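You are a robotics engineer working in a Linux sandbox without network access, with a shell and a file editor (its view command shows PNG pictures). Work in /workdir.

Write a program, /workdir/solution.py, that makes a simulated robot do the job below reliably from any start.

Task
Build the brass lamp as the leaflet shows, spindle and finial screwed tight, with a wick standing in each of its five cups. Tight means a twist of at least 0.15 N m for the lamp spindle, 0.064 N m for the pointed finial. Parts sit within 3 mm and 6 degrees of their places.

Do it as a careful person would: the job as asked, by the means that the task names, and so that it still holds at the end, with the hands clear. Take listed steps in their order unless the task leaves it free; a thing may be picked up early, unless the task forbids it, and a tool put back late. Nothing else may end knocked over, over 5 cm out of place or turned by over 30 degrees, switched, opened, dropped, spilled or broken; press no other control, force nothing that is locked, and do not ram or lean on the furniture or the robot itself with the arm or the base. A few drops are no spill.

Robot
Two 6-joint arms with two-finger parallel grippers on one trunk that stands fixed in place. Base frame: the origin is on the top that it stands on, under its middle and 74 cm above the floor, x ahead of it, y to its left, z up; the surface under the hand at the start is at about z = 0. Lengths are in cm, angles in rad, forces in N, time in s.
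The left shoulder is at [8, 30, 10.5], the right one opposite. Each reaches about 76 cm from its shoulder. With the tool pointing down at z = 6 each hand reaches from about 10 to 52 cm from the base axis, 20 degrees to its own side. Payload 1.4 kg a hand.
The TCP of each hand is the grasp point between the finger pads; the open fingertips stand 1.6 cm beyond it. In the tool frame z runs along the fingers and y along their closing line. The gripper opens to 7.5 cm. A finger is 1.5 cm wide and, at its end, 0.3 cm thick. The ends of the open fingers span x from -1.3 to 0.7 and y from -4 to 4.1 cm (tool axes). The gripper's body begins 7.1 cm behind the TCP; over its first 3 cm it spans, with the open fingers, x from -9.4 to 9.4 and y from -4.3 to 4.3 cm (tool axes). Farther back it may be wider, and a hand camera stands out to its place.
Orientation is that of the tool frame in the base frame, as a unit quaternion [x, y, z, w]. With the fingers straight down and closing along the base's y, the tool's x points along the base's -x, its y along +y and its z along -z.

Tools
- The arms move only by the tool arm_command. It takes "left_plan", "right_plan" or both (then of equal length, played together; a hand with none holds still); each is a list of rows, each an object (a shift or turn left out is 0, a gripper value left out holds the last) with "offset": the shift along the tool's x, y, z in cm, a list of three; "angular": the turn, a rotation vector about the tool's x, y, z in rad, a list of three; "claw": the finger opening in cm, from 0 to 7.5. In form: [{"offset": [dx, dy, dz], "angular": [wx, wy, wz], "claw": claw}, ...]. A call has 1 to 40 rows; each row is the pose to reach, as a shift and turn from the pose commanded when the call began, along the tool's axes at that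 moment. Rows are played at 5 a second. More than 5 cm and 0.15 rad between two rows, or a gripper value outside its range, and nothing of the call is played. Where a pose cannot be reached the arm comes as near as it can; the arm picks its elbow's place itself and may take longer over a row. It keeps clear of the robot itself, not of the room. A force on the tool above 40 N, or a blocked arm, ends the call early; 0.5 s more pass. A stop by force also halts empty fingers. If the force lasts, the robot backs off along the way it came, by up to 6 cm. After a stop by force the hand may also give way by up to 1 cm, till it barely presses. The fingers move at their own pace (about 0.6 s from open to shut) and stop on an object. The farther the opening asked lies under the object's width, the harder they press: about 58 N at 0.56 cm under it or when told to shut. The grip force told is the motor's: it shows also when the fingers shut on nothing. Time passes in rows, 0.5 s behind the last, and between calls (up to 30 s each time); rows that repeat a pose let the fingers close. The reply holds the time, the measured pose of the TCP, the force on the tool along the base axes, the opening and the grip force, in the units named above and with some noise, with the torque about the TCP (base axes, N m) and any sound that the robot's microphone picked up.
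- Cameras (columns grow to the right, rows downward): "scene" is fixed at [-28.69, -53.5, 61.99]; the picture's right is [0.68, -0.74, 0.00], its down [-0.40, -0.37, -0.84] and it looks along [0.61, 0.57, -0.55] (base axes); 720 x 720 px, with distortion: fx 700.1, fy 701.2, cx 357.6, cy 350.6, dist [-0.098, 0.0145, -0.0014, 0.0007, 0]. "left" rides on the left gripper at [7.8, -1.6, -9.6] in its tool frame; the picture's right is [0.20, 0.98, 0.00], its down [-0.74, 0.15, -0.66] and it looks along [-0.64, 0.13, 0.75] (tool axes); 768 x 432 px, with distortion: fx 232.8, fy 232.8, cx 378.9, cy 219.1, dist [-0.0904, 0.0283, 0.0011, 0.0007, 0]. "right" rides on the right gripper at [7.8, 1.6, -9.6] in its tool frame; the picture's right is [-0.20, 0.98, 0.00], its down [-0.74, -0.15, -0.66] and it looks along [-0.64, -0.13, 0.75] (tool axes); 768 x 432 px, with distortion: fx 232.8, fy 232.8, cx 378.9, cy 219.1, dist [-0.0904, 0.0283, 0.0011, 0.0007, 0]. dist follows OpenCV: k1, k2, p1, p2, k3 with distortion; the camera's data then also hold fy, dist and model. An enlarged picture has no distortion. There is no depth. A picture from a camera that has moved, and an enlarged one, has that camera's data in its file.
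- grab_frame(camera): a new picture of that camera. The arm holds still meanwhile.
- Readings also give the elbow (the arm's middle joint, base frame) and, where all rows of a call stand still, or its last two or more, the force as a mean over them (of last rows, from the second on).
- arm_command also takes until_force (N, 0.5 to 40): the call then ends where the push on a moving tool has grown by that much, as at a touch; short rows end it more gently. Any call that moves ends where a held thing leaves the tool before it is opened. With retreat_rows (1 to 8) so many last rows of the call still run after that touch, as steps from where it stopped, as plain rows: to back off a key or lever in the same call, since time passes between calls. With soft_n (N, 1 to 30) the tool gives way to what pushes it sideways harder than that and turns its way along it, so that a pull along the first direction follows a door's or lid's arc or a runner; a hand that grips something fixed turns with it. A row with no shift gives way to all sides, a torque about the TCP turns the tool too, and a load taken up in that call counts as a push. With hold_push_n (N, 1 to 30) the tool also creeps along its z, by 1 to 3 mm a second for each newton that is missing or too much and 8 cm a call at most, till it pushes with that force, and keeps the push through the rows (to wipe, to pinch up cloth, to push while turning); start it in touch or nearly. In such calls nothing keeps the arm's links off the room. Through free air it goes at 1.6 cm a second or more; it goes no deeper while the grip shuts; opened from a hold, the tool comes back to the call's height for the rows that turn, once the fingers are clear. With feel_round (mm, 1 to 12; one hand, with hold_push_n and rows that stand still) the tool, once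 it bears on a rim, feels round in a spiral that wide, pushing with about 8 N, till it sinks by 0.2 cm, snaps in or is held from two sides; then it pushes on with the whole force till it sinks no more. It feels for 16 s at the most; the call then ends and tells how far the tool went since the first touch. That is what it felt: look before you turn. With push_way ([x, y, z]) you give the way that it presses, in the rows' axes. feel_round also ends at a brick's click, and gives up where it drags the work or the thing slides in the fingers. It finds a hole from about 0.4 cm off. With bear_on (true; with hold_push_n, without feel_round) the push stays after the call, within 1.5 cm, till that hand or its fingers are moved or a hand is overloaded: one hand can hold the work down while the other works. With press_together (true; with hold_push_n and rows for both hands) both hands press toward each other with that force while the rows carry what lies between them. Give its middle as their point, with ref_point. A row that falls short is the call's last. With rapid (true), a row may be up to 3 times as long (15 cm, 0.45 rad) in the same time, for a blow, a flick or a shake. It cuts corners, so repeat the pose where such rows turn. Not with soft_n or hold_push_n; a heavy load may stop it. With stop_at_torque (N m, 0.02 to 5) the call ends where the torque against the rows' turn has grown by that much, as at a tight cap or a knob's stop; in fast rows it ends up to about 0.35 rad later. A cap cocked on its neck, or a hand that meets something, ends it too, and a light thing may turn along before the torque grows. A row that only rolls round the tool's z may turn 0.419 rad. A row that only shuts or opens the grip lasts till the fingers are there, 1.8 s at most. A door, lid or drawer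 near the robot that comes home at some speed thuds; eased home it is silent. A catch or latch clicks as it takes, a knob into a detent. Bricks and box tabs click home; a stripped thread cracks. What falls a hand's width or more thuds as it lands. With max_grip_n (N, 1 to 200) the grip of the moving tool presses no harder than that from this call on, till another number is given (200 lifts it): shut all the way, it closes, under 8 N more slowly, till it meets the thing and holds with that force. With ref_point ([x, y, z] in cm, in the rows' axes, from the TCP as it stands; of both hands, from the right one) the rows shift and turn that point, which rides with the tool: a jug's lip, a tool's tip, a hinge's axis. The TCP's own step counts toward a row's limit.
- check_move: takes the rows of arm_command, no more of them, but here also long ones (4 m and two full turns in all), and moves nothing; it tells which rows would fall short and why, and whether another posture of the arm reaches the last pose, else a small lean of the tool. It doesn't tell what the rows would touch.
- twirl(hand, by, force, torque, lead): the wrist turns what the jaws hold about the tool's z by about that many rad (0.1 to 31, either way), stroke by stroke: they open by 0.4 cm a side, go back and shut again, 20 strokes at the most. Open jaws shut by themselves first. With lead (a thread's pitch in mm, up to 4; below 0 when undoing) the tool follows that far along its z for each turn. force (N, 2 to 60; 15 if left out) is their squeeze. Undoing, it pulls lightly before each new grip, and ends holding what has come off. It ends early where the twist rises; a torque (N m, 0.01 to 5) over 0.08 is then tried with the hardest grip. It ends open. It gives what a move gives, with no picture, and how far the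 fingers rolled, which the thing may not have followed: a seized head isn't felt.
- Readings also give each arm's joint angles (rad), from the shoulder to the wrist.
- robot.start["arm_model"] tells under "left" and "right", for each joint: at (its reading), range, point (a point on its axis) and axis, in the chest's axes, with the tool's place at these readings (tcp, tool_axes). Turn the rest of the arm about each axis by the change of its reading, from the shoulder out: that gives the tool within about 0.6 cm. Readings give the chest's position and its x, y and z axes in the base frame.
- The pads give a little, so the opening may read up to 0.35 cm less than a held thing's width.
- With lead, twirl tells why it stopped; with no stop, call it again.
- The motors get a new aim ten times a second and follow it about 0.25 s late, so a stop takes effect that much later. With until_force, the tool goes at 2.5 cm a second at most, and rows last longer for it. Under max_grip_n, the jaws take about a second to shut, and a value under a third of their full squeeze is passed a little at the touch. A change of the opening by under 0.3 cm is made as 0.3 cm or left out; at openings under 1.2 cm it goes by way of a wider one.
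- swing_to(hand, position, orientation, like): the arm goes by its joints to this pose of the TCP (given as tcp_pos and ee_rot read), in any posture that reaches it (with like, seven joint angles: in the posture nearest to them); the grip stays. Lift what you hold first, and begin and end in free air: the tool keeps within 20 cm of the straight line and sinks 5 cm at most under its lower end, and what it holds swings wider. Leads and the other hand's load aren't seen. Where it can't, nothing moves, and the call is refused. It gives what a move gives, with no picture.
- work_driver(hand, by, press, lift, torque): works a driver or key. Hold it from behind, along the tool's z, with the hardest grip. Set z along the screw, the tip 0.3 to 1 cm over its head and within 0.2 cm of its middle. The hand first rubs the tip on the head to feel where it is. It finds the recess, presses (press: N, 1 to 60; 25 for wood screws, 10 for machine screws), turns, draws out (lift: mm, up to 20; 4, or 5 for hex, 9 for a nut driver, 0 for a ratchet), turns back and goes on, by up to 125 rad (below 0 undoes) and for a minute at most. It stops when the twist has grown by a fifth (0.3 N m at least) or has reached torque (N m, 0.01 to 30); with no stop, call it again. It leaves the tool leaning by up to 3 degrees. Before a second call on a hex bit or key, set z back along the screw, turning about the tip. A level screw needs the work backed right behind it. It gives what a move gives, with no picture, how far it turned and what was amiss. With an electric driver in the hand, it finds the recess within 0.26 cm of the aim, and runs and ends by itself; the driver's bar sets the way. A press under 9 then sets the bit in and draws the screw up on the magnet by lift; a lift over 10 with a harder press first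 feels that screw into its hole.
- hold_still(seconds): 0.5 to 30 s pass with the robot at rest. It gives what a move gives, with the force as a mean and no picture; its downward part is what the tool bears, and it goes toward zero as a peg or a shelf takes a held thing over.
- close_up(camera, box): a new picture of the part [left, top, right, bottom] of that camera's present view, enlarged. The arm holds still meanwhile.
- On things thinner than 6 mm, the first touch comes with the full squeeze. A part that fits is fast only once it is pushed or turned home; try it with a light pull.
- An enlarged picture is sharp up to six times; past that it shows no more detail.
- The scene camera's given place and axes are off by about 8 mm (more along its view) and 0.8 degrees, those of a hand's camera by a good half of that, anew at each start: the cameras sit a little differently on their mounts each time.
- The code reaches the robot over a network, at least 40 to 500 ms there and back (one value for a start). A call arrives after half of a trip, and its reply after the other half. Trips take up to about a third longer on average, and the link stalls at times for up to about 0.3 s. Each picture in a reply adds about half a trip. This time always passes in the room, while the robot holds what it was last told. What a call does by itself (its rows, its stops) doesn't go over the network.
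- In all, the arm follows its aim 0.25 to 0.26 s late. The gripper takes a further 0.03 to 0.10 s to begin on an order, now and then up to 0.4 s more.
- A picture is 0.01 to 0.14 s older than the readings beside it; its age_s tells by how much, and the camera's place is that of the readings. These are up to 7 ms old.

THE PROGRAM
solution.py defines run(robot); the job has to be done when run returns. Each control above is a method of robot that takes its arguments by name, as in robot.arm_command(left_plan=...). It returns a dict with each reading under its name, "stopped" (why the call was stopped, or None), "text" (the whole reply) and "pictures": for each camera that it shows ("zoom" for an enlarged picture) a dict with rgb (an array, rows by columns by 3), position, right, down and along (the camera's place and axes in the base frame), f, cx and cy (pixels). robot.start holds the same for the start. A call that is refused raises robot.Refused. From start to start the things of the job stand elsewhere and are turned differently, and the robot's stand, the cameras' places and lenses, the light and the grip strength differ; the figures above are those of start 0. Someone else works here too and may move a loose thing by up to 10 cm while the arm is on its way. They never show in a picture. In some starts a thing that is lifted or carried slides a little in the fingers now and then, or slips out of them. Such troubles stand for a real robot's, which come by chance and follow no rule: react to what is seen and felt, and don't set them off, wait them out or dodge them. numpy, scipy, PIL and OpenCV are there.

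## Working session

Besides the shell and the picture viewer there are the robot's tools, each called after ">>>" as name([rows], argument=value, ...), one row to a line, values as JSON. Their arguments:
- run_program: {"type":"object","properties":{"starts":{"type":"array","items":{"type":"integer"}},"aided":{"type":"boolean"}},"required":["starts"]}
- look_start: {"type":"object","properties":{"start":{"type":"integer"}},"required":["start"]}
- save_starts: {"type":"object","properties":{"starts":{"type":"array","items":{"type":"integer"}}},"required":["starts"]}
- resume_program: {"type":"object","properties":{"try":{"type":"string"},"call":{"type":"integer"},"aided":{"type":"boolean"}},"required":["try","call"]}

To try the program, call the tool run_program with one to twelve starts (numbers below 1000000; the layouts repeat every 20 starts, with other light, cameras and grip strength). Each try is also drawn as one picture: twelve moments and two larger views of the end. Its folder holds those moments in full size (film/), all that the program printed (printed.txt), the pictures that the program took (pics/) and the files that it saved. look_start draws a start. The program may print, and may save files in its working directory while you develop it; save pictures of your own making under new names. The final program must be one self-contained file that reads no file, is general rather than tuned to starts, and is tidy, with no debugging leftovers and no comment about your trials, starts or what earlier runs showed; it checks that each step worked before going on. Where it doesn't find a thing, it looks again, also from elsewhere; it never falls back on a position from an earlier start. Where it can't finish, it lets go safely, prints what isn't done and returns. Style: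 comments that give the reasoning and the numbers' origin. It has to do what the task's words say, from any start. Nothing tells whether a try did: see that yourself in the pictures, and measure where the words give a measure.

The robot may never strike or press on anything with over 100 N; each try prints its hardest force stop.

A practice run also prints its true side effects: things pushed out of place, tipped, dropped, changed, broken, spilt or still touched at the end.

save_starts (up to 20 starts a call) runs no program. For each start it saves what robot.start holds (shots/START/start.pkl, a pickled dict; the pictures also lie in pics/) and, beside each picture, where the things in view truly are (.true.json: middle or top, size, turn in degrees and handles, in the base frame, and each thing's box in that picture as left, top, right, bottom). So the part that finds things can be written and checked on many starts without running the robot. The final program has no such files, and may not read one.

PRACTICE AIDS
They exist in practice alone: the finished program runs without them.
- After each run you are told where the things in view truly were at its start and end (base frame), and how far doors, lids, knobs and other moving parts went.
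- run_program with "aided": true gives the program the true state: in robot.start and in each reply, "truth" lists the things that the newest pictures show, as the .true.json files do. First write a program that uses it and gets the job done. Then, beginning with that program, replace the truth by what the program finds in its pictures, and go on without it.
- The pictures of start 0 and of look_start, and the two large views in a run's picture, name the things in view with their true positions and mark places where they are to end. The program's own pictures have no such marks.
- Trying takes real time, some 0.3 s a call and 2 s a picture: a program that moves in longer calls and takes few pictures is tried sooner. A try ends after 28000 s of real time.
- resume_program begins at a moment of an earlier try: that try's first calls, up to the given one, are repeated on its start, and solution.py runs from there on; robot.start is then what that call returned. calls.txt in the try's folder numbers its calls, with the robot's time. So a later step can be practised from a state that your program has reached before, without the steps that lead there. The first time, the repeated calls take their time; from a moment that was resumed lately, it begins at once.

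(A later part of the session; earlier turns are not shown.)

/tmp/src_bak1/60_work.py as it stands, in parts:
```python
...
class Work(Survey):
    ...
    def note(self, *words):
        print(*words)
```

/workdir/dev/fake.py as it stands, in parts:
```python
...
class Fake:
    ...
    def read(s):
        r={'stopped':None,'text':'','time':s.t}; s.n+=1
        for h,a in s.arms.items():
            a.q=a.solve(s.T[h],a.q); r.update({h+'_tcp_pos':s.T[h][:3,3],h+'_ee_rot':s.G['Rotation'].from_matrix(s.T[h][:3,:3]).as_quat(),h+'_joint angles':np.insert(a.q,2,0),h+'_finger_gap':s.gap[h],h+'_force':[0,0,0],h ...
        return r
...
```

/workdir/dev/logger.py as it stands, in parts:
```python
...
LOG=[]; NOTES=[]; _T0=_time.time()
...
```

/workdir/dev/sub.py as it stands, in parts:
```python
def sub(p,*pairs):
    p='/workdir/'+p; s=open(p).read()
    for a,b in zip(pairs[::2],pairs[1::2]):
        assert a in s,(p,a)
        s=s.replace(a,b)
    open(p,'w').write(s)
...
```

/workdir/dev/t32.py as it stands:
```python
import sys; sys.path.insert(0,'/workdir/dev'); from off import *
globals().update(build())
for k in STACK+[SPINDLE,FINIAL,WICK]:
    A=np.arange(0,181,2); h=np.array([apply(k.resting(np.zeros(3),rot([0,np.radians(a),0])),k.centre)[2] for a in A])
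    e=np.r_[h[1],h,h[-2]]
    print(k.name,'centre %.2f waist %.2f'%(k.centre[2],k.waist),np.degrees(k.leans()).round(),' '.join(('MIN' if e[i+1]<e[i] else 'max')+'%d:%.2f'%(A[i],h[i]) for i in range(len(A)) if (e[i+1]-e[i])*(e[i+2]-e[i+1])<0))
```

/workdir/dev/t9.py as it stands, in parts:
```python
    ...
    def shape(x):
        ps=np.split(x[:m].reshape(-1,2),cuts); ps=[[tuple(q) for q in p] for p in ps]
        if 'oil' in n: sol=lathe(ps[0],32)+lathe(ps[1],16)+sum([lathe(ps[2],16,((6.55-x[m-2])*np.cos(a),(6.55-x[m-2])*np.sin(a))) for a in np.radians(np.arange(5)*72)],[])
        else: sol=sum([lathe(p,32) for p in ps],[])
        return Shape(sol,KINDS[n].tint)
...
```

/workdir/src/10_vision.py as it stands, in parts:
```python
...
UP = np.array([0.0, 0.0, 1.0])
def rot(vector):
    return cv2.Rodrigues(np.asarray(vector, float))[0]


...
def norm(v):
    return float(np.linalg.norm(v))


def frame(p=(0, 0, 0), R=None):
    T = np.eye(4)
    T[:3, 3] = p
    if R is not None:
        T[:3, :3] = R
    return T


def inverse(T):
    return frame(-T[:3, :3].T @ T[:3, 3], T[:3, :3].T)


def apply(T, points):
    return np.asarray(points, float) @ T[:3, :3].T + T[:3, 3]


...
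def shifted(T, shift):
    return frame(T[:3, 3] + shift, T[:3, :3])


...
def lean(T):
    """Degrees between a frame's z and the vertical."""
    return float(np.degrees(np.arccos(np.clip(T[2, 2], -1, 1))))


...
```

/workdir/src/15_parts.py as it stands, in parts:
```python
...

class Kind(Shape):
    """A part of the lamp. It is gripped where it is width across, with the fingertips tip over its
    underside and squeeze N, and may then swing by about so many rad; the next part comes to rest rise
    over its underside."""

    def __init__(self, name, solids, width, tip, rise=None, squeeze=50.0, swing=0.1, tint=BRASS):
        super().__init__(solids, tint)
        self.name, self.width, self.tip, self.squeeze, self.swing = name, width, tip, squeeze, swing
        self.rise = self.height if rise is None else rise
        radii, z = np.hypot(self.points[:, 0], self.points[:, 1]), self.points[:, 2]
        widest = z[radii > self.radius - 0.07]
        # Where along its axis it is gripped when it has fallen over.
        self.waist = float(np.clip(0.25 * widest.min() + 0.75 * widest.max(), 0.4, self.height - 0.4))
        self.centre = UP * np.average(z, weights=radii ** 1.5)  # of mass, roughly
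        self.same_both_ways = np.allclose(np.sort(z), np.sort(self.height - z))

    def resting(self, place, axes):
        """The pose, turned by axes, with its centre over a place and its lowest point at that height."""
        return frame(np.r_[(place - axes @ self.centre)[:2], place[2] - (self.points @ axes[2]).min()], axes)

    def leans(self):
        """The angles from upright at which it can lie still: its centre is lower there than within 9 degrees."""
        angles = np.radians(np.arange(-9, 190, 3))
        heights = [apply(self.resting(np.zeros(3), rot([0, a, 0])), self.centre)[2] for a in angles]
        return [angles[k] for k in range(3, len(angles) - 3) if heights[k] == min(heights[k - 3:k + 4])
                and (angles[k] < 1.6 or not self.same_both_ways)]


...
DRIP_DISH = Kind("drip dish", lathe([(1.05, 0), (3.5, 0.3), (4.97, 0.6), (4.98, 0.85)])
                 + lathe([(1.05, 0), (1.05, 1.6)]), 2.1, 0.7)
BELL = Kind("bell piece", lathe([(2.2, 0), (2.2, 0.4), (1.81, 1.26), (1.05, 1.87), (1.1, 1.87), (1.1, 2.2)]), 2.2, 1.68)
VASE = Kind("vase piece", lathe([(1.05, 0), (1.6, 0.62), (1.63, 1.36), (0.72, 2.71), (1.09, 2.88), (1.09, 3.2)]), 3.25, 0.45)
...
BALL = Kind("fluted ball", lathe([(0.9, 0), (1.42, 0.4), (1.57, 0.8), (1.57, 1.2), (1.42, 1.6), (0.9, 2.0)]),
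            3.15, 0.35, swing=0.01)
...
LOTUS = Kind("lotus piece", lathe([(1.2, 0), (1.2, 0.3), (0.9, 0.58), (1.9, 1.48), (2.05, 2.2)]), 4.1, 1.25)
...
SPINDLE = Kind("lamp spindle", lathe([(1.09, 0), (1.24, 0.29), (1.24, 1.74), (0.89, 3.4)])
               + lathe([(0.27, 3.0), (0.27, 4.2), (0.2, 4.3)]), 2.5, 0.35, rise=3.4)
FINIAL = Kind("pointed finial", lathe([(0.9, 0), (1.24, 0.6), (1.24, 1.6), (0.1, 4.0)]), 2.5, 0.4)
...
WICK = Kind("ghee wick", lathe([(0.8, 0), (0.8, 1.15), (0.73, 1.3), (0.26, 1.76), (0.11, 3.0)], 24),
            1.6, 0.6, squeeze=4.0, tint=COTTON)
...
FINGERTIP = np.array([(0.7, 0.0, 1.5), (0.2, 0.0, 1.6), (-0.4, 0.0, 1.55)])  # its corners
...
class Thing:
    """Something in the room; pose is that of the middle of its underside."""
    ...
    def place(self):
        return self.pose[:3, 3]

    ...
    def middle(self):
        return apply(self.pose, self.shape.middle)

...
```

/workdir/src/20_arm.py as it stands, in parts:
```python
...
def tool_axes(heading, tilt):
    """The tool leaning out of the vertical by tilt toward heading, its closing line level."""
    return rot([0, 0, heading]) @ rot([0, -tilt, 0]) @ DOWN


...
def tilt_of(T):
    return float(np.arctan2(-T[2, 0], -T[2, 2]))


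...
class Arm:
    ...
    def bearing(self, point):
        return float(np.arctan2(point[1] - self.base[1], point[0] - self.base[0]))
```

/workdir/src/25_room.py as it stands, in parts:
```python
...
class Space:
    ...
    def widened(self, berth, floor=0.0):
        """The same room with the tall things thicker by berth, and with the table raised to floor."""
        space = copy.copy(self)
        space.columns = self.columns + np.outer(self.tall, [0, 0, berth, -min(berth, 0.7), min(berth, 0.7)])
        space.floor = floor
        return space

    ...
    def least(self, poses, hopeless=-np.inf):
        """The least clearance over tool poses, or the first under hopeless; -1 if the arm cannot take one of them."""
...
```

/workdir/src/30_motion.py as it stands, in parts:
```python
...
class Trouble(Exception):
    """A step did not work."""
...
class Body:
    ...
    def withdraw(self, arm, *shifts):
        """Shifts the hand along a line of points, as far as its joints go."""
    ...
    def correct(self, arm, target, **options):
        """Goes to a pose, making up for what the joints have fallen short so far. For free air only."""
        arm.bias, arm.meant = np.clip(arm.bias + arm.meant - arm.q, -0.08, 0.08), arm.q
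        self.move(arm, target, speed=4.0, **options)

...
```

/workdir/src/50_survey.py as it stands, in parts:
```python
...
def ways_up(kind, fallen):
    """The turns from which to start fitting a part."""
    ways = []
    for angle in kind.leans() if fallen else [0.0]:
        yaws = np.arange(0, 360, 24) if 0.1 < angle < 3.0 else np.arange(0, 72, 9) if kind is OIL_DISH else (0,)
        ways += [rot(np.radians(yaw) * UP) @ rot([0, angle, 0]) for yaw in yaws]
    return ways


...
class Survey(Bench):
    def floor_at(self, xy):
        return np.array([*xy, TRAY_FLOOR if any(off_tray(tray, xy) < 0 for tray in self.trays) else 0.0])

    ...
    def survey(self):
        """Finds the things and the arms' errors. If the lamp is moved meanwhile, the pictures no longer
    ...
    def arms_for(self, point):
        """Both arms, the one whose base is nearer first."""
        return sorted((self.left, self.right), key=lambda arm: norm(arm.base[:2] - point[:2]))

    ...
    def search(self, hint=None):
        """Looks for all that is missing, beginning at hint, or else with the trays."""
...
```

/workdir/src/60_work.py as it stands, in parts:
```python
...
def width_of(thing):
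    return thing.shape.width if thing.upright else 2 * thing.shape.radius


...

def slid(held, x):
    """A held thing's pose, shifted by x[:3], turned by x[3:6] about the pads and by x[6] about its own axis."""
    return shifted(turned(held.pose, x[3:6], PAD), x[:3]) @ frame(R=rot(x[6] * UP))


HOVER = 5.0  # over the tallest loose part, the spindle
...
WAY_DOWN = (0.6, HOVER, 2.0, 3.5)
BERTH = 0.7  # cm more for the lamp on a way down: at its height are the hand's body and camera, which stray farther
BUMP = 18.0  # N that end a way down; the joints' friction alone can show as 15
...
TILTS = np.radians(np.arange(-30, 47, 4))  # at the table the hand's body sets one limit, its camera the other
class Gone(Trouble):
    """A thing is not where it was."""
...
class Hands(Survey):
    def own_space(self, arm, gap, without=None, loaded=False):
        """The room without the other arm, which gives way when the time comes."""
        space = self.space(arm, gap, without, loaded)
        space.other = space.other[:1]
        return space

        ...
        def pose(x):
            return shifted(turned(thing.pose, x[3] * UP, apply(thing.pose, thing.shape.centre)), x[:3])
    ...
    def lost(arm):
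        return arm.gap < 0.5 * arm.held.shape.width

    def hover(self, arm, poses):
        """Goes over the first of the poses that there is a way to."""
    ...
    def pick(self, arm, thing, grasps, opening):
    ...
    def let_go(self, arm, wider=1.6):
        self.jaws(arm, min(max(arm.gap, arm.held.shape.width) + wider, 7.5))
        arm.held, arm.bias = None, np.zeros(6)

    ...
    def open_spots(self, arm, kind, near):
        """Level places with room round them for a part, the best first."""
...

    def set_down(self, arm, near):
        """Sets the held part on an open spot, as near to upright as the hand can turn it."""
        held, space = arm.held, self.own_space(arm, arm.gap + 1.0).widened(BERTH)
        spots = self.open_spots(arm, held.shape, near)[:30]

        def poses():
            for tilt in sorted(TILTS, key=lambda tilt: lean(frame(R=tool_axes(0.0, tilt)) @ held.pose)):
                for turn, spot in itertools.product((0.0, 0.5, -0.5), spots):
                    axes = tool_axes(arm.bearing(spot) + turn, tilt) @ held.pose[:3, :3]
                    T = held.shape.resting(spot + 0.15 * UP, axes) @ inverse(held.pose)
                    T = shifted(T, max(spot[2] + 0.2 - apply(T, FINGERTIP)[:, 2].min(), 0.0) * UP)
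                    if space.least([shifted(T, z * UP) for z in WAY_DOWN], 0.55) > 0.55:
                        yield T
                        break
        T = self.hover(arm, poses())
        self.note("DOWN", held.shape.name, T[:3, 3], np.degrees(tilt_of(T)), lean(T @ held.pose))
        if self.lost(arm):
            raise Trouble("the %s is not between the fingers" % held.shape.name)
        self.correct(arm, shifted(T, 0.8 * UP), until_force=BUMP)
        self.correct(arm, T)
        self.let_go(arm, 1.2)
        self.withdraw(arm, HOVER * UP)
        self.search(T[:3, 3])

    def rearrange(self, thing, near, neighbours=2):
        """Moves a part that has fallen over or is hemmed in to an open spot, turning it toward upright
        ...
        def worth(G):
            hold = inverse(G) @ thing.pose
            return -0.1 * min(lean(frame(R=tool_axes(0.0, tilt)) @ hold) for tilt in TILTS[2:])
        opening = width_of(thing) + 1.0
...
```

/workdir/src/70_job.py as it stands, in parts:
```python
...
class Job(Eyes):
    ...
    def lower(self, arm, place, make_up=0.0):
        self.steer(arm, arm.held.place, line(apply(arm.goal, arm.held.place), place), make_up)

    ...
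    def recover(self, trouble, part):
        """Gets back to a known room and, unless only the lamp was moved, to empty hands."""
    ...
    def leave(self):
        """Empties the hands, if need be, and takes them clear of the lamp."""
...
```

```bash
cd /workdir; python3 - <<'E'
import sys; sys.path.insert(0,'dev')
from sub import sub,cut
sub('src/15_parts.py',
'''        self.centre = UP * np.average(z, weights=radii ** 1.5)  # of mass, roughly
''','''        self.centre = UP * centre_height(self.solids)
''',
'''class Kind(Shape):''','''def centre_height(solids):
    """The height of the centre of mass of convex solids, each cut into tetrahedra round its middle."""
    volumes, heights = [], []
    for solid in solids:
        corners = solid[ConvexHull(solid).simplices] - solid.mean(0)
        volumes += list(np.abs(np.linalg.det(corners)))
        heights += list(corners[:, :, 2].sum(1) / 4 + solid[:, 2].mean())
    return np.average(heights, weights=volumes)


class Kind(Shape):''')
s=open('src/15_parts.py').read()
a=s.index('    def leans(self):'); b=s.index('CUPS = ')
s=s[:a]+'''    @functools.cached_property
    def rests(self):
        """For each whole degree of lean at which it is let go, the lean at which it comes to rest: it
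        tips till its centre gets no lower."""
        heights = [apply(self.resting(np.zeros(3), rot([0, a, 0])), self.centre)[2] for a in np.radians(range(181))]
        ends = np.array([min(range(max(a - 1, 0), min(a + 2, 181)), key=heights.__getitem__) for a in range(181)])
        for _ in range(8):  # each round doubles the steps taken
            ends = ends[ends]
        return np.minimum(ends, 180 - ends) if self.same_both_ways else ends

    def outcome(self, degrees):
        """How far from upright it is left if it is let go at this lean, give or take 5 degrees. Tipping
        counts a little too, because from far off it may tumble on."""
        ends = self.rests[np.clip(round(degrees) + np.array([0, -5, 5]), 0, 180)]
        return ends.max() + 0.2 * abs((min(degrees, 180 - degrees) if self.same_both_ways else degrees) - ends[0])


'''+s[b:]
open('src/15_parts.py','w').write(s)
sub('src/50_survey.py','kind.leans() if fallen else [0.0]','np.radians(np.unique(kind.rests)) if fallen else [0.0]')
sub('src/60_work.py',
'''            for tilt in sorted(TILTS, key=lambda tilt: lean(frame(R=tool_axes(0.0, tilt)) @ held.pose)):''',
'''            for tilt in sorted(TILTS, key=lambda tilt: held.shape.outcome(lean_at(tilt, held.pose))):''',
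'''            return -0.1 * min(lean(frame(R=tool_axes(0.0, tilt)) @ hold) for tilt in TILTS[2:])''',
'''            return -0.1 * min(thing.shape.outcome(lean_at(tilt, hold)) for tilt in TILTS[2:])''',
'''def slid(held, x):''','''def lean_at(tilt, hold):
    """The lean of a held part when the hand has this tilt."""
    return lean(frame(R=tool_axes(0.0, tilt)) @ hold)


def slid(held, x):''')
E
sed -i 's/np.degrees(k.leans()).round()/np.unique(k.rests)/' dev/t32.py; python3 dev/t32.py
cat > dev/e30.py <<'E'
PLANS={0:[(FINIAL,(76,115)),(SPINDLE,(76,110)),(WICK,(76,112))],1:[(VASE,(76,180)),(BELL,(76,180))],2:[(LOTUS,(76,140)),(BALL,(88,)),(VASE,(76,))]}
def run(robot):
    j=Job(robot); j.survey(); j.part=Thing(DRIP_DISH,frame())
    plan=PLANS[PICK(j)]
    def true(kind,near):
        for l in LOG[::-1]:
            t=[(u['centre'],u['tilt']) for u in l[2].get('truth') or [] if u['name']==kind.name and norm(np.array(u['centre'][:2])-near[:2])<4]
            if t: return t[0]
    for kind,leans in plan:
        def get():
            c=[t for t in j.loose if t.shape is kind]
            return max(c,key=lambda t:round(lean(t.pose)/20)*100-t.place[1]) if c else None
        def step(tag):
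            for _ in range(3):
                t=get()
                if t is None: j.search(); continue
                try:
                    j.rearrange(t,t.place); break
                except Trouble as e:
                    print('trouble',e)
                    try: j.recover(e,j.part)
                    except Trouble as e: print('again',e)
            t=get(); print(tag,kind.name,t and ('%.0f'%lean(t.pose),t.middle.round(1),true(kind,t.middle)),len(LOG))
        for want in leans:
            kind.outcome=lambda d:abs(d-want); step('topple %d'%want); del kind.outcome
        for _ in range(4):
            if get() is None or get().upright: break
            step('right')
    j.leave()
PICK=lambda j:0 if abs(j.foot[1,3]-7.5)<1 else 1 if abs(j.foot[1,3]+4.3)<1 else 2
E
dev/mk.sh dev/e30.py
```

```text
drip dish centre 0.58 waist 0.79 [  0 180] MIN0:0.58 max94:4.99 MIN180:1.02
bell piece centre 0.84 waist 0.40 [  0 127 180] MIN0:0.84 max70:2.35 MIN128:1.71 max142:1.75 MIN180:1.36
vase piece centre 1.36 waist 1.18 [  0  48  88 106 180] MIN0:1.36 max38:1.72 MIN48:1.69 max66:1.76 MIN88:1.63 max90:1.63 MIN106:1.57 max150:2.14 MIN180:1.84
fluted ball centre 1.00 waist 1.10 [ 0 69 90] MIN0:1.00 max82:1.58 MIN90:1.57 max98:1.58 MIN180:1.00
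wide ring centre 0.60 waist 0.79 [ 0 90] MIN0:0.60 max82:2.52 MIN90:2.49 max98:2.52 MIN180:0.60
lotus piece centre 1.39 waist 1.80 [  0  65 180] MIN0:1.39 max40:1.83 MIN64:1.69 max112:2.21 MIN180:0.81
five-cup oil dish centre 0.72 waist 1.00 [  0 180] MIN0:0.72 max96:6.58 MIN180:0.68
lamp spindle centre 1.60 waist 1.38 [  0  90 101 180] MIN0:1.60 max34:1.93 MIN90:1.24 max96:1.25 MIN102:1.25 max176:2.71 MIN180:2.70
pointed finial centre 1.38 waist 1.35 [  0  90 115 180] MIN0:1.38 max34:1.65 MIN90:1.24 max100:1.26 MIN114:1.22 max178:2.62 MIN180:2.62
ghee wick centre 0.82 waist 0.86 [  0  90 180] MIN0:0.82 max44:1.14 MIN90:0.80 max178:2.19 MIN180:2.18
```

>>> run_program(starts=[102,105,107], aided=true)

```text
start 102: the program ran to its end; ended at 1098 s after 733 calls; force stops 0; side effects: none; picture: runs/025_start102/film.png
truly, at the start (base frame, cm): lamp foot middle [24.6, 7.5, 9.2], turned -4.0 degrees; drip dish middle [35.8, 37.8, 1.2], turned -93.0 degrees; bell piece middle [25.0, 24.0, 1.5], turned -93.0 degrees; vase piece middle [37.0, 22.8, 2.0], turned -93.0 degrees; fluted ball middle [25.1, 40.0, 1.4], turned -93.0 degrees; wide ring middle [25.3, 32.0, 1.0], turned -93.0 degrees; lotus piece middle [32.8, 28.3, 1.5], turned -93.0 degrees; five-cup oil dish middle [33.2, -25.2, 1.1], turned -96.0 degrees; ghee wick middle [24.0, -8.4, 1.9], turned 84.0 degrees; ghee wick middle [23.6, -13.4, 1.9], turned 84.0 degrees; ghee wick middle [23.1, -18.4, 1.9], turned 84.0 degrees; ghee wick middle [22.6, -23.3, 1.9], turned 84.0 degrees; ghee wick middle [22.1, -28.3, 1.9], turned 84.0 degrees; lamp spindle middle [37.5, -11.2, 2.6], turned 84.0 degrees; pointed finial middle [31.1, -10.6, 2.4], turned 84.0 degrees; red tray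 middle [31.5, 31.6, 0.6], turned -93.0 degrees
truly, at the end (base frame, cm): lamp foot middle [24.6, 7.4, 9.2], turned -2.0 degrees; drip dish middle [35.8, 37.8, 1.2], turned -93.0 degrees; bell piece middle [25.0, 24.0, 1.5], turned -93.0 degrees; vase piece middle [37.0, 22.8, 2.0], turned -93.0 degrees; fluted ball middle [25.1, 40.0, 1.4], turned -93.0 degrees; wide ring middle [25.3, 32.0, 1.0], turned -93.0 degrees; lotus piece middle [32.8, 28.3, 1.5], turned -93.0 degrees; five-cup oil dish middle [33.2, -25.2, 1.1], turned -96.0 degrees; ghee wick middle [24.0, -8.4, 1.9], turned 84.0 degrees; ghee wick middle [23.6, -13.4, 1.9], turned 84.0 degrees; ghee wick middle [23.1, -18.4, 1.9], turned 84.0 degrees; ghee wick middle [22.6, -23.3, 1.9], turned 84.0 degrees; ghee wick middle [25.4, -35.7, 1.5], turned 74.0 degrees; lamp spindle middle [15.8, -13.0, 1.3], turned -28.0 degrees; pointed finial middle [28.7, -41.2, 1.2], turned 62.0 degrees; red tray middle [31.5, 31.6, 0.6], turned -93.0 degrees
 ('93', array([ 28.9, -41.4,   1.1]), ([28.7, -41.2, 1.2], 92)) 368
368 515s REARRANGE lamp spindle [ 37.71 -11.31   2.55] 0.00
389 548s DOWN lamp spindle [ 31.79 -11.57   2.72] 46.00 75.12
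409 574s FOUND lamp spindle [ 31.04 -12.12   1.45] 102.45
topple 76 lamp spindle ('102', array([ 31. , -12.1,   1.5]), ([30.8, -12.1, 1.6], 102)) 409
409 574s REARRANGE lamp spindle [ 31.04 -12.12   1.45] 102.45
429 610s DOWN lamp spindle [ 32.38 -11.16   3.04] -6.00 110.76
449 636s FOUND lamp spindle [ 32.04 -11.46   1.42] 102.64
topple 110 lamp spindle ('103', array([ 32. , -11.5,   1.4]), ([31.9, -11.4, 1.6], 102)) 449
449 636s REARRANGE lamp spindle [ 32.04 -11.46   1.42] 102.64
469 679s DOWN lamp spindle [ 15.93 -10.5    2.29] -22.00 90.87
489 706s FOUND lamp spindle [ 15.53 -11.85   1.2 ] 89.64
right lamp spindle ('90', array([ 15.5, -11.9,   1.2]), ([15.4, -11.8, 1.3], 90)) 489
489 706s REARRANGE lamp spindle [ 15.53 -11.85   1.2 ] 89.64
510 751s DOWN lamp spindle [ 16.03 -12.09   2.33] -22.00 89.54
530 781s FOUND lamp spindle [ 16.13 -13.57   1.13] 102.34
right lamp spindle ('102', array([ 16.1, -13.6,   1.1]), ([16.1, -13.5, 1.2], 102)) 530
530 781s REARRANGE lamp spindle [ 16.13 -13.57   1.13] 102.34
550 818s DOWN lamp spindle [ 16.06 -12.03   2.31] -22.00 90.11
570 844s FOUND lamp spindle [ 15.12 -12.55   1.06] 88.70
right lamp spindle ('89', array([ 15.1, -12.5,   1.1]), ([15.0, -12.5, 1.3], 90)) 570
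570 844s REARRANGE lamp spindle [ 15.12 -12.55   1.06] 88.70
590 881s DOWN lamp spindle [ 16.04 -12.05   2.28] -22.00 89.35
610 906s FOUND lamp spindle [ 15.84 -13.24   1.12] 89.87
right lamp spindle ('90', array([ 15.8, -13.2,   1.1]), ([15.8, -13.0, 1.3], 90)) 610
610 906s REARRANGE ghee wick [ 22.28 -28.45   1.9 ] 0.00
630 951s DOWN ghee wick [ 36.24 -40.67   1.96] 46.00 76.57
650 976s FOUND ghee wick [ 36.18 -40.67   0.78] 90.72
topple 76 ghee wick ('91', array([ 36.2, -40.7,   0.8]), ([36.0, -40.6, 0.8], 91)) 650
650 976s REARRANGE ghee wick [ 36.18 -40.67   0.78] 90.72
670 1000s DOWN ghee wick [ 36.59 -40.76   1.92] 46.00 109.67
690 1024s FOUND ghee wick [ 36.7  -41.     0.84] 89.80
topple 112 ghee wick ('90', array([ 36.7, -41. ,   0.8]), ([36.5, -40.9, 0.8], 91)) 690
690 1024s REARRANGE ghee wick [ 36.7  -41.     0.84] 89.80
710 1058s DOWN ghee wick [ 25.77 -35.76   2.1 ] -30.00 18.37
730 1085s FOUND ghee wick [ 25.6  -35.85   1.47] 1.63
right ghee wick ('2', array([ 25.6, -35.8,   1.5]), ([25.4, -35.7, 1.5], 0)) 730
calls 733 sim 1098 real 1197 cpu 326

start 105: the program ran to its end; ended at 841 s after 497 calls; force stops 0; side effects: none; picture: runs/025_start105/film.png
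truly, at the start (base frame, cm): lamp foot middle [27.9, -4.3, 9.2], turned 101.0 degrees; drip dish middle [37.1, 30.2, 1.2], turned -91.0 degrees; bell piece middle [26.9, 15.8, 1.5], turned -91.0 degrees; vase piece middle [38.9, 15.2, 2.0], turned -91.0 degrees; fluted ball middle [26.3, 31.8, 1.4], turned -91.0 degrees; wide ring middle [26.8, 23.8, 1.0], turned -91.0 degrees; lotus piece middle [34.5, 20.5, 1.5], turned -91.0 degrees; five-cup oil dish middle [34.9, -33.1, 1.1], turned -85.0 degrees; ghee wick middle [22.9, -18.2, 1.9], turned 95.0 degrees; ghee wick middle [23.4, -23.2, 1.9], turned 95.0 degrees; ghee wick middle [23.8, -28.2, 1.9], turned 95.0 degrees; ghee wick middle [24.2, -33.1, 1.9], turned 95.0 degrees; ghee wick middle [24.6, -38.1, 1.9], turned 95.0 degrees; lamp spindle middle [36.7, -18.6, 2.6], turned 95.0 degrees; pointed finial middle [30.2, -19.1, 2.4], turned 95.0 degrees; red tray middle [33.0, 23.8, 0.6], turned -91.0 degrees
truly, at the end (base frame, cm): lamp foot middle [27.9, -4.3, 9.2], turned 101.0 degrees; drip dish middle [37.1, 30.2, 1.2], turned -91.0 degrees; bell piece middle [19.6, 12.5, 1.1], turned 55.0 degrees; vase piece middle [20.8, 44.4, 1.6], turned 90.0 degrees; fluted ball middle [26.3, 31.8, 1.4], turned -91.0 degrees; wide ring middle [26.8, 23.8, 1.0], turned -91.0 degrees; lotus piece middle [34.5, 20.5, 1.5], turned -91.0 degrees; five-cup oil dish middle [34.9, -33.1, 1.1], turned -85.0 degrees; ghee wick middle [22.9, -18.2, 1.9], turned 95.0 degrees; ghee wick middle [23.4, -23.2, 1.9], turned 95.0 degrees; ghee wick middle [23.8, -28.2, 1.9], turned 95.0 degrees; ghee wick middle [24.2, -33.1, 1.9], turned 95.0 degrees; ghee wick middle [24.6, -38.1, 1.9], turned 95.0 degrees; lamp spindle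 middle [36.7, -18.6, 2.6], turned 95.0 degrees; pointed finial middle [30.2, -19.1, 2.4], turned 95.0 degrees; red tray middle [31.0, -27.6, 0.6], turned -85.0 degrees
129 192s REARRANGE vase piece [38.77 15.63  2.  ] 0.00
148 246s DOWN vase piece [34.66  7.74  2.58] 46.00 75.03
168 275s FOUND vase piece [34.09  8.32  1.5 ] 105.57
topple 76 vase piece ('106', array([34.1,  8.3,  1.5]), ([34.2, 7.9, 1.5], 107)) 168
168 275s REARRANGE vase piece [34.09  8.32  1.5 ] 105.57
188 320s DOWN vase piece [34.62  7.8   3.11] 46.00 159.12
209 352s FOUND vase piece [34.88  7.76  1.68] 178.53
topple 180 vase piece ('179', array([34.9,  7.8,  1.7]), ([35.0, 7.3, 1.6], 180)) 209
209 352s REARRANGE vase piece [34.88  7.76  1.68] 178.53
230 402s DOWN vase piece [17.66 13.12  2.53] -26.00 107.27
250 433s FOUND vase piece [16.97 13.54  1.46] 105.23
right vase piece ('105', array([17. , 13.5,  1.5]), ([17.1, 13.2, 1.5], 106)) 250
250 433s REARRANGE vase piece [16.97 13.54  1.46] 105.23
270 478s DOWN vase piece [22.25 42.58  2.5 ] -26.00 50.13
290 508s FOUND vase piece [21.79 42.21  1.9 ] 51.11
right vase piece ('51', array([21.8, 42.2,  1.9]), ([22.2, 42.0, 1.8], 51)) 290
290 508s REARRANGE vase piece [21.79 42.21  1.9 ] 51.11
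309 536s DOWN vase piece [20.38 44.52  2.18] -30.00 12.13
329 564s FOUND vase piece [20.54 44.7   1.52] 0.13
right vase piece ('0', array([20.5, 44.7,  1.5]), ([20.8, 44.4, 1.6], 0)) 329
329 564s REARRANGE bell piece [26.73 16.22  1.5 ] 0.00
350 601s DOWN bell piece [33.04  8.99  3.45] 46.00 77.43
370 631s FOUND bell piece [31.4   8.73  1.59] 128.52
topple 76 bell piece ('129', array([31.4,  8.7,  1.6]), ([31.5, 8.3, 1.6], 128)) 370
370 631s REARRANGE bell piece [31.4   8.73  1.59] 128.52
391 671s DOWN bell piece [34.58  7.8   2.64] 46.00 175.80
411 699s FOUND bell piece [35.38  7.62  0.94] 179.20
topple 180 bell piece ('179', array([35.4,  7.6,  0.9]), ([35.3, 7.1, 1.1], 180)) 411
411 699s REARRANGE bell piece [35.38  7.62  0.94] 179.20
432 733s DOWN bell piece [34.19  8.09  2.84] 46.00 128.25
452 757s FOUND bell piece [35.81  4.44  1.53] 127.61
right bell piece ('128', array([35.8,  4.4,  1.5]), ([35.9, 4.0, 1.6], 128)) 452
452 757s REARRANGE bell piece [35.81  4.44  1.53] 127.61
474 800s DOWN bell piece [18.52 13.48  3.01] -26.00 54.59
494 827s FOUND bell piece [19.54 12.9   1.  ] 0.40
right bell piece ('0', array([19.5, 12.9,  1. ]), ([19.6, 12.5, 1.1], 0)) 494
calls 497 sim 840 real 864 cpu 226

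start 107: the program ran to its end; ended at 999 s after 479 calls; force stops 0; side effects: none; picture: runs/025_start107/film.png
truly, at the start (base frame, cm): lamp foot middle [25.6, -0.1, 9.2], turned 171.0 degrees; drip dish middle [36.1, 31.6, 1.2], turned -98.0 degrees; bell piece middle [24.2, 18.7, 1.5], turned -98.0 degrees; vase piece middle [36.0, 16.5, 2.0], turned -98.0 degrees; fluted ball middle [25.6, 34.6, 1.4], turned -98.0 degrees; wide ring middle [25.1, 26.6, 1.0], turned -98.0 degrees; lotus piece middle [32.3, 22.4, 1.5], turned -98.0 degrees; five-cup oil dish middle [33.6, -30.4, 1.1], turned -96.0 degrees; ghee wick middle [24.5, -13.6, 1.9], turned 84.0 degrees; ghee wick middle [24.0, -18.6, 1.9], turned 84.0 degrees; ghee wick middle [23.0, -28.5, 1.9], turned 84.0 degrees; ghee wick middle [22.5, -33.5, 1.9], turned 84.0 degrees; lamp spindle middle [38.0, -16.4, 2.6], turned 84.0 degrees; pointed finial middle [31.5, -15.8, 2.4], turned 84.0 degrees; red tray middle [31.2, 25.8, 0.6], turned -98.0 degrees; red tray middle [30.7, -24.3, 0.6], turned -96.0 degrees
truly, at the end (base frame, cm): lamp foot middle [25.6, -0.1, 9.2], turned 171.0 degrees; drip dish middle [36.1, 31.8, 1.2], turned -98.0 degrees; bell piece middle [24.2, 18.7, 1.5], turned -98.0 degrees; vase piece middle [26.2, 43.2, 1.6], turned -131.0 degrees; fluted ball middle [26.0, 34.7, 1.4], turned -28.0 degrees; wide ring middle [25.1, 26.7, 1.0], turned -98.0 degrees; lotus piece middle [35.7, 9.3, 1.1], turned 102.0 degrees; five-cup oil dish middle [33.6, -30.4, 1.1], turned -96.0 degrees; ghee wick middle [24.5, -13.6, 1.9], turned 84.0 degrees; ghee wick middle [24.0, -18.6, 1.9], turned 84.0 degrees; ghee wick middle [23.5, -23.6, 1.9], turned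 84.0 degrees; ghee wick middle [23.0, -28.5, 1.9], turned 84.0 degrees; ghee wick middle [22.5, -33.5, 1.9], turned 84.0 degrees; lamp spindle middle [38.0, -16.4, 2.6], turned 84.0 degrees; pointed finial middle [31.5, -15.8, 2.4], turned 84.0 degrees; red tray middle [31.2, 25.8, 0.6], turned -98.0 degrees
128 236s REARRANGE lotus piece [31.88 22.14  1.5 ] 0.00
148 300s DOWN lotus piece [34.51 22.35  3.19] 46.00 75.93
168 338s FOUND lotus piece [35.98 21.41  1.98] 64.26
topple 76 lotus piece ('64', array([36. , 21.4,  2. ]), ([36.4, 21.6, 1.9], 63)) 168
168 338s REARRANGE lotus piece [35.98 21.41  1.98] 64.26
187 378s DOWN lotus piece [34.74 22.33  3.22] 46.00 123.72
207 416s FOUND lotus piece [34.04 22.51  1.51] 179.35
topple 140 lotus piece ('179', array([34. , 22.5,  1.5]), ([34.4, 22.8, 1.5], 180)) 207
207 416s REARRANGE lotus piece [34.04 22.51  1.51] 179.35
trouble the lotus piece is not where it should be
230 461s FOUND lotus piece [29.88 16.46  1.55] 178.61
230 461s REARRANGE lotus piece [29.88 16.46  1.55] 178.61
251 507s DOWN lotus piece [37.85  7.19  2.92] 46.00 103.33
271 546s FOUND lotus piece [35.23  9.03  1.04] 0.57
right lotus piece ('1', array([35.2,  9. ,  1. ]), ([35.7, 9.3, 1.1], 0)) 271
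271 546s REARRANGE fluted ball [25.18 34.46  1.4 ] 0.00
292 594s DOWN fluted ball [36.85 42.24  2.37] 46.00 78.24
312 633s FOUND fluted ball [37.39 42.93  1.56] 77.04
topple 88 fluted ball ('77', array([37.4, 42.9,  1.6]), ([37.7, 43.2, 1.6], 76)) 312
312 633s REARRANGE fluted ball [37.39 42.93  1.56] 77.04
333 682s DOWN fluted ball [25.94 34.63  2.31] -30.00 5.36
353 719s FOUND fluted ball [25.59 34.44  1.38] 3.54
right fluted ball ('4', array([25.6, 34.4,  1.4]), ([26.0, 34.7, 1.4], 0)) 353
353 719s REARRANGE vase piece [35.59 16.25  2.  ] 0.00
374 769s DOWN vase piece [37.37  3.52  2.59] 46.00 75.18
395 810s FOUND vase piece [37.09  4.6   1.38] 103.48
topple 76 vase piece ('103', array([37.1,  4.6,  1.4]), ([37.5, 5.0, 1.5], 107)) 395
395 810s REARRANGE vase piece [37.09  4.6   1.38] 103.48
416 868s DOWN vase piece [24.41 43.39  2.66] -26.00 47.38
436 905s FOUND vase piece [25.29 42.63  1.87] 50.75
right vase piece ('51', array([25.3, 42.6,  1.9]), ([25.6, 42.9, 1.8], 51)) 436
436 905s REARRANGE vase piece [25.29 42.63  1.87] 50.75
456 943s DOWN vase piece [26.07 43.12  2.2 ] -22.00 1.87
476 980s FOUND vase piece [25.85 42.98  1.64] 0.36
right vase piece ('0', array([25.8, 43. ,  1.6]), ([26.2, 43.2, 1.6], 0)) 476
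calls 479 sim 998 real 937 cpu 190
```

```bash
cd /workdir; head -22 runs/025_start102/printed.txt | cut -c1-130; awk '$1>128' runs/025_start102/notes.txt | grep -E "grasp|hold|DOWN|FOUND" | cut -c1-130 | head -48
```

```text
127 160s REARRANGE pointed finial [ 31.21 -10.67   2.4 ] 0.00
147 214s DOWN pointed finial [ 38.75 -38.69   2.13] 46.00 74.42
167 242s FOUND pointed finial [ 37.2  -38.48   0.89] 114.85
topple 76 pointed finial ('115', array([ 37.2, -38.5,   0.9]), ([37.0, -38.4, 0.9], 115)) 167
167 242s REARRANGE pointed finial [ 37.2  -38.48   0.89] 114.85
187 268s DOWN pointed finial [ 39.62 -38.93   2.31] -10.00 115.28
207 294s FOUND pointed finial [ 39.03 -38.65   0.88] 113.09
topple 115 pointed finial ('113', array([ 39. , -38.6,   0.9]), ([38.7, -38.5, 0.9], 115)) 207
207 294s REARRANGE pointed finial [ 39.03 -38.65   0.88] 113.09
226 320s DOWN pointed finial [ 28.26 -38.91   2.27] -22.00 91.25
246 344s FOUND pointed finial [ 27.4  -38.59   1.2 ] 91.08
right pointed finial ('91', array([ 27.4, -38.6,   1.2]), ([27.2, -38.4, 1.2], 92)) 246
246 344s REARRANGE pointed finial [ 27.4  -38.59   1.2 ] 91.08
267 377s DOWN pointed finial [ 29.26 -39.28   2.35] -14.00 90.37
287 405s FOUND pointed finial [ 28.7  -39.08   1.03] 91.48
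right pointed finial ('91', array([ 28.7, -39.1,   1. ]), ([28.5, -38.9, 1.2], 92)) 287
287 405s REARRANGE pointed finial [ 28.7  -39.08   1.03] 91.48
307 434s DOWN pointed finial [ 27.56 -40.68   2.26] -22.00 91.46
327 459s FOUND pointed finial [ 26.98 -40.45   1.11] 92.36
right pointed finial ('92', array([ 27. , -40.5,   1.1]), ([26.7, -40.2, 1.2], 92)) 327
327 459s REARRANGE pointed finial [ 26.98 -40.45   1.11] 92.36
348 489s DOWN pointed finial [ 29.5  -41.64   2.3 ] -18.00 91.90
133 196s grasp pointed finial [-58.54 -30.  ]
142 207s hold pointed finial [-0.14 -0.01  0.02  0.    0.03  0.    0.02] [0.95] [93] 2.41
147 214s DOWN pointed finial [ 38.75 -38.69   2.13] 46.00 74.42
167 242s FOUND pointed finial [ 37.2  -38.48   0.89] 114.85
173 255s grasp pointed finial [-19.02 -10.  ]
182 266s hold pointed finial [ 0.06 -0.01  0.06  0.01 -0.   -0.01  0.01] [0.99] [95] 2.41
187 268s DOWN pointed finial [ 39.62 -38.93   2.31] -10.00 115.28
207 294s FOUND pointed finial [ 39.03 -38.65   0.88] 113.09
213 307s grasp pointed finial [-9.56  2.  ]
221 316s hold pointed finial [-0.02  0.02 -0.02 -0.01 -0.04  0.04  0.02] [0.97] [96] 2.44
226 320s DOWN pointed finial [ 28.26 -38.91   2.27] -22.00 91.25
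246 344s FOUND pointed finial [ 27.4  -38.59   1.2 ] 91.08
252 363s grasp pointed finial [-25.34 -14.  ]
262 375s hold pointed finial [-0.05 -0.    0.01  0.01  0.01 -0.02 -0.  ] [0.99] [95] 2.44
267 377s DOWN pointed finial [ 29.26 -39.28   2.35] -14.00 90.37
287 405s FOUND pointed finial [ 28.7  -39.08   1.03] 91.48
293 421s grasp pointed finial [-19.85 -22.  ]
302 431s hold pointed finial [-0.02  0.    0.04 -0.    0.01  0.   -0.01] [0.96] [97] 2.44
307 434s DOWN pointed finial [ 27.56 -40.68   2.26] -22.00 91.46
327 459s FOUND pointed finial [ 26.98 -40.45   1.11] 92.36
333 475s grasp pointed finial [-26.78 -18.  ]
343 487s hold pointed finial [-0.02  0.01  0.   -0.    0.02  0.   -0.  ] [0.97] [97] 2.44
348 489s DOWN pointed finial [ 29.5  -41.64   2.3 ] -18.00 91.90
368 515s FOUND pointed finial [ 28.92 -41.42   1.07] 92.74
375 531s grasp lamp spindle [114.5 -30. ]
384 542s hold lamp spindle [-0.01 -0.    0.15 -0.    0.02 -0.   -0.01] [0.87] [102] 2.41
389 548s DOWN lamp spindle [ 31.79 -11.57   2.72] 46.00 75.12
409 574s FOUND lamp spindle [ 31.04 -12.12   1.45] 102.45
415 598s grasp lamp spindle [ 35.72 -14.  ]
424 608s hold lamp spindle [-0.02  0.    0.04  0.    0.   -0.    0.01] [0.99] [99] 2.44
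429 610s DOWN lamp spindle [ 32.38 -11.16   3.04] -6.00 110.76
449 636s FOUND lamp spindle [ 32.04 -11.46   1.42] 102.64
455 665s grasp lamp spindle [ 34.65 -10.  ]
464 676s hold lamp spindle [-0.06  0.01  0.05  0.    0.   -0.    0.02] [0.99] [99] 2.44
469 679s DOWN lamp spindle [ 15.93 -10.5    2.29] -22.00 90.87
489 706s FOUND lamp spindle [ 15.53 -11.85   1.2 ] 89.64
495 738s grasp lamp spindle [ 63.54 -22.  ]
505 749s hold lamp spindle [-0.07 -0.   -0.   -0.    0.01  0.01  0.01] [1.] [94] 2.41
510 751s DOWN lamp spindle [ 16.03 -12.09   2.33] -22.00 89.54
530 781s FOUND lamp spindle [ 16.13 -13.57   1.13] 102.34
536 806s grasp lamp spindle [ 59.71 -10.  ]
545 816s hold lamp spindle [-0.06 -0.    0.05  0.    0.02 -0.    0.01] [0.98] [97] 2.44
550 818s DOWN lamp spindle [ 16.06 -12.03   2.31] -22.00 90.11
570 844s FOUND lamp spindle [ 15.12 -12.55   1.06] 88.70
576 868s grasp lamp spindle [ 59.76 -22.  ]
585 879s hold lamp spindle [-0.03 -0.01 -0.02  0.01 -0.01 -0.02 -0.01] [1.] [96] 2.44
590 881s DOWN lamp spindle [ 16.04 -12.05   2.28] -22.00 89.35
610 906s FOUND lamp spindle [ 15.84 -13.24   1.12] 89.87
```

```bash
cd /workdir; for d in runs/0{13,14,15,17,18,20,21,22,23}_*; do grep -H -B1 -E "STOP.*left the tool|not between" $d/notes.txt | grep -v "^--" | sed 's/runs\///; s/\/notes.txt//' | cut -c1-105; done | awk 'NR<70'; ls -d runs/0{13,14,15,17,18,20,21,22,23}_* | wc -l
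```

```text
015_start0-144 202s hold drip dish [ 0.17 -0.01  0.01  0.01  0.01 -0.01  0.02] [0.74] [127] 2.11
015_start0:146 206s STOP arm_command stopped in row 12 (left hand): the held thing left the tool; the com
015_start0-331 409s hold wide ring [ 0.06  0.01  0.03 -0.   -0.    0.    0.01] [0.63] [115] 4.94
015_start0:333 412s STOP arm_command stopped in row 5 (left hand): the held thing left the tool; the comm
020_start30-36 50s spots [([35.6, 42.1], 4.8), ([33.5, -19.6], 4.0), ([25.3, 35.6], 2.5), ([25.3, 27.5], 
020_start30:95 244s STOP arm_command stopped in row 4 (right hand): the held thing left the tool; the com
022_start40-587 987s place pointed finial [ 0.04  0.05 -0.04  0.  ] [0.99] [126]
022_start40:592 996s STOP arm_command stopped in row 6 (right hand): the held thing left the tool; the co
023_start67-141 242s place drip dish [0.03 0.01 0.01 0.01] [0.98] [126]
023_start67:145 249s STOP arm_command stopped in row 7 (left hand): the held thing left the tool; the com
023_start69-141 203s place drip dish [ 0.02  0.1  -0.03 -0.  ] [0.99] [126]
023_start69:144 208s STOP arm_command stopped in row 9 (left hand): the held thing left the tool; the com
67grep: runs/013_start0/notes.txt: No such file or directory
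grep: runs/013_start10/notes.txt: No such file or directory
grep: runs/013_start12/notes.txt: No such file or directory
grep: runs/013_start14/notes.txt: No such file or directory
grep: runs/013_start15/notes.txt: No such file or directory
grep: runs/013_start16/notes.txt: No such file or directory
grep: runs/013_start18/notes.txt: No such file or directory
grep: runs/013_start19/notes.txt: No such file or directory
grep: runs/013_start2/notes.txt: No such file or directory
grep: runs/013_start5/notes.txt: No such file or directory
grep: runs/013_start6/notes.txt: No such file or directory
grep: runs/013_start8/notes.txt: No such file or directory
grep: runs/014_start1/notes.txt: No such file or directory
grep: runs/014_start13/notes.txt: No such file or directory
grep: runs/014_start15/notes.txt: No such file or directory
grep: runs/014_start18/notes.txt: No such file or directory
grep: runs/014_start4/notes.txt: No such file or directory
grep: runs/014_start6/notes.txt: No such file or directory
```

```bash
cd /workdir; python3 - <<'E'
s=open('src/60_work.py').read()
a=s.index('    def set_down(self'); 
s=s[:a]+'''    def regrips(self, arm, thing):
        """Poses to take a loose part from so as to stand it up, the best first, and how far from upright the best leaves it."""
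        def outcome(G):
            return min(thing.shape.outcome(lean_at(tilt, inverse(G) @ thing.pose)) for tilt in TILTS)
        opening = width_of(thing) + 1.0
        grasps = self.grasps(arm, thing, TILTS, opening, lambda G: -0.3 * outcome(G)) if opening < 7.5 else []
        return grasps, outcome(grasps[0]) if grasps else np.inf

    def on_its_way_up(self, arm, kind, pose):
        """Whether a part that is let go in this pose will stand, or will lie so that the next grip gets it farther."""
        rest = kind.rests[round(lean(pose))]
        axes = rot(np.arctan2(pose[1, 2], pose[0, 2]) * UP) @ rot([0, np.radians(rest), 0])
        lying = Thing(kind, kind.resting(self.floor_at(apply(pose, kind.centre)[:2]), axes))
        return rest == 0 or self.regrips(arm, lying)[1] < rest - 5

    def set_down(self, arm, near):
        """Sets the held part on an open spot, such that it is left as near to upright as can be."""
        held, space = arm.held, self.own_space(arm, arm.gap + 1.0).widened(BERTH)
        spots = self.open_spots(arm, held.shape, near)[:30]
        tilts = sorted(TILTS, key=lambda tilt: held.shape.outcome(lean_at(tilt, held.pose)))

        def poses():
            for choosy, tilt in itertools.product((True, False), tilts):
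                for turn, spot in itertools.product((0.0, 0.5, -0.5), spots):
                    axes = tool_axes(arm.bearing(spot) + turn, tilt) @ held.pose[:3, :3]
                    T = held.shape.resting(spot + 0.15 * UP, axes) @ inverse(held.pose)
                    T = shifted(T, max(spot[2] + 0.2 - apply(T, FINGERTIP)[:, 2].min(), 0.0) * UP)
                    if space.least([shifted(T, z * UP) for z in WAY_DOWN], 0.55) > 0.55 \\
                            and (not choosy or self.on_its_way_up(arm, held.shape, T @ held.pose)):
                        yield T
                        break
        T = self.hover(arm, poses())
        self.note("DOWN", held.shape.name, T[:3, 3], np.degrees(tilt_of(T)), lean(T @ held.pose))
        if self.lost(arm):
            raise Trouble("the %s is not between the fingers" % held.shape.name)
        self.correct(arm, shifted(T, 0.8 * UP), until_force=BUMP)
        self.correct(arm, T)
        self.let_go(arm, 1.2)
        self.withdraw(arm, HOVER * UP)
        self.search(T[:3, 3])

    def rearrange(self, thing, near, neighbours=2):
        """Moves a part that has fallen over or is hemmed in to an open spot, turning it toward upright
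        on the way: by up to 76 degrees, so it may take several grips. If the fingers cannot get at it,
        a neighbour is moved instead."""
        for arm in self.arms_for(thing.place):
            grasps, _ = self.regrips(arm, thing)
            if grasps:
                self.note("REARRANGE", thing.shape.name, thing.middle, lean(thing.pose))
                self.pick(arm, thing, grasps, width_of(thing) + 1.0)
                return self.set_down(arm, near)
        others = [t for t in self.loose if t is not thing and norm(t.middle - thing.middle) < 12]
        if not neighbours or not others:
            raise Gone(thing, "cannot be taken")  # a fresh look may show it otherwise
        other = min(others, key=lambda t: norm(t.middle - thing.middle) - t.shape.bound)
        return self.rearrange(other, 3 * other.place - 2 * thing.place, neighbours - 1)
'''
open('src/60_work.py','w').write(s)
E
cat dev/env.py; cat dev/fake.py | cut -c1-200; ls dev/t1[2-4].py dev/t2*.py; head -30 dev/t12.py | cut -c1-200
```

```text
import glob,sys
for _f in sorted(glob.glob('/workdir/src/*.py')): exec(compile(open(_f).read(),_f,'exec'))
np.set_printoptions(precision=3,suppress=True,linewidth=170)
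"""Kinematic stand-in for the robot: checks planning code without the simulator."""
import pickle,numpy as np
class Fake:
    class Refused(Exception): pass
    def __init__(s,n,G):
        s.start=pickle.load(open(f'/workdir/shots/{n}/start.pkl','rb')); s.G=G
        s.arms={h:G['Arm'](h,s.start) for h in('left','right')}; s.T={h:a.home.copy() for h,a in s.arms.items()}; s.gap={h:7.5 for h in s.arms}; s.t=0; s.n=0
    def read(s):
        r={'stopped':None,'text':'','time':s.t}; s.n+=1
        for h,a in s.arms.items():
            a.q=a.solve(s.T[h],a.q); r.update({h+'_tcp_pos':s.T[h][:3,3],h+'_ee_rot':s.G['Rotation'].from_matrix(s.T[h][:3,:3]).as_quat(),h+'_joint angles':np.insert(a.q,2,0),h+'_finger_gap':s.gap[h],
        return r
    def arm_command(s,**k):
        G=s.G
        for h in s.arms:
            rows=k.get(h+'_plan')
            if rows:
                assert len(rows)<=40; last=np.eye(4); s.t+=len(rows)*.2+.7
                for r in rows:
                    S=G['frame'](r.get('offset',[0,0,0]),G['rot'](r.get('angular',[0.,0,0])))
                    assert G['norm'](S[:3,3]-last[:3,3])<5 and G['norm'](G['rotvec'](S[:3,:3]@last[:3,:3].T))<.15,(G['norm'](S[:3,3]-last[:3,3]),G['norm'](G['rotvec'](S[:3,:3]@last[:3,:3].T))); last=S
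                    if 'claw' in r: s.gap[h]=r['claw'] if r['claw']>0 else s.gap[h]
                s.T[h]=s.T[h]@last
        return s.read()
    def check_move(s,**k): return {'stopped':None,'text':'every row is in reach'}
dev/t12.py
dev/t13.py
dev/t14.py
dev/t2.py
dev/t20.py
dev/t21.py
dev/t22.py
dev/t23.py
dev/t24.py
dev/t25.py
dev/t26.py
dev/t27.py
dev/t28.py
dev/t29.py
src=open('/workdir/dev/t11.py').read(); exec(src[:src.index('for n in map')])
for n in map(int,sys.argv[1:]):
    r=Fake(n,globals()); j=J(r); j.n=n; j.out=[]; j.survey()
    for k in STACK+[SPINDLE,FINIAL]: j.built.append(Thing(k,frame(j.seat()*UP)))
    arm=j.right; b=arm.bearing(j.foot[:3,3]); print(n,'foot',j.foot[:2,3],'dist',norm(j.foot[:2,3]-arm.base[:2]),'bearing',np.degrees(b))
    for a in (0,18,36):
        j.foot=frame(j.foot[:3,3],rot((b+np.radians(a))*UP)); place=apply(j.foot,[*CUPS[0],16.25]); sp=j.space(arm,2.6); sp.other=sp.other[:1]
        print(' cup at',a)
        for t in (10,16,22,28,34,40,46,52,58):
            row=[]
            for turn in range(-90,91,10):
                Ts=[grip_pose(WICK,place+z*UP,arm.bearing(place)+np.radians(turn),np.radians(t)) for z in(.6,2,4)]
                q=[arm.joints_for(T) for T in Ts]
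                bad=[None if x is None else int(np.argmin(np.minimum(x-arm.range[:,0],arm.range[:,1]-x))) for x in q if arm.spare(x)<SPARE]
                row.append('  j%s'%('x' if bad[0] is None else bad[0]) if bad else '%4.1f'%min(sp.clearance(T,x) for T,x in zip(Ts,q)))
            print('  t%2d'%t,' '.join(row))
```

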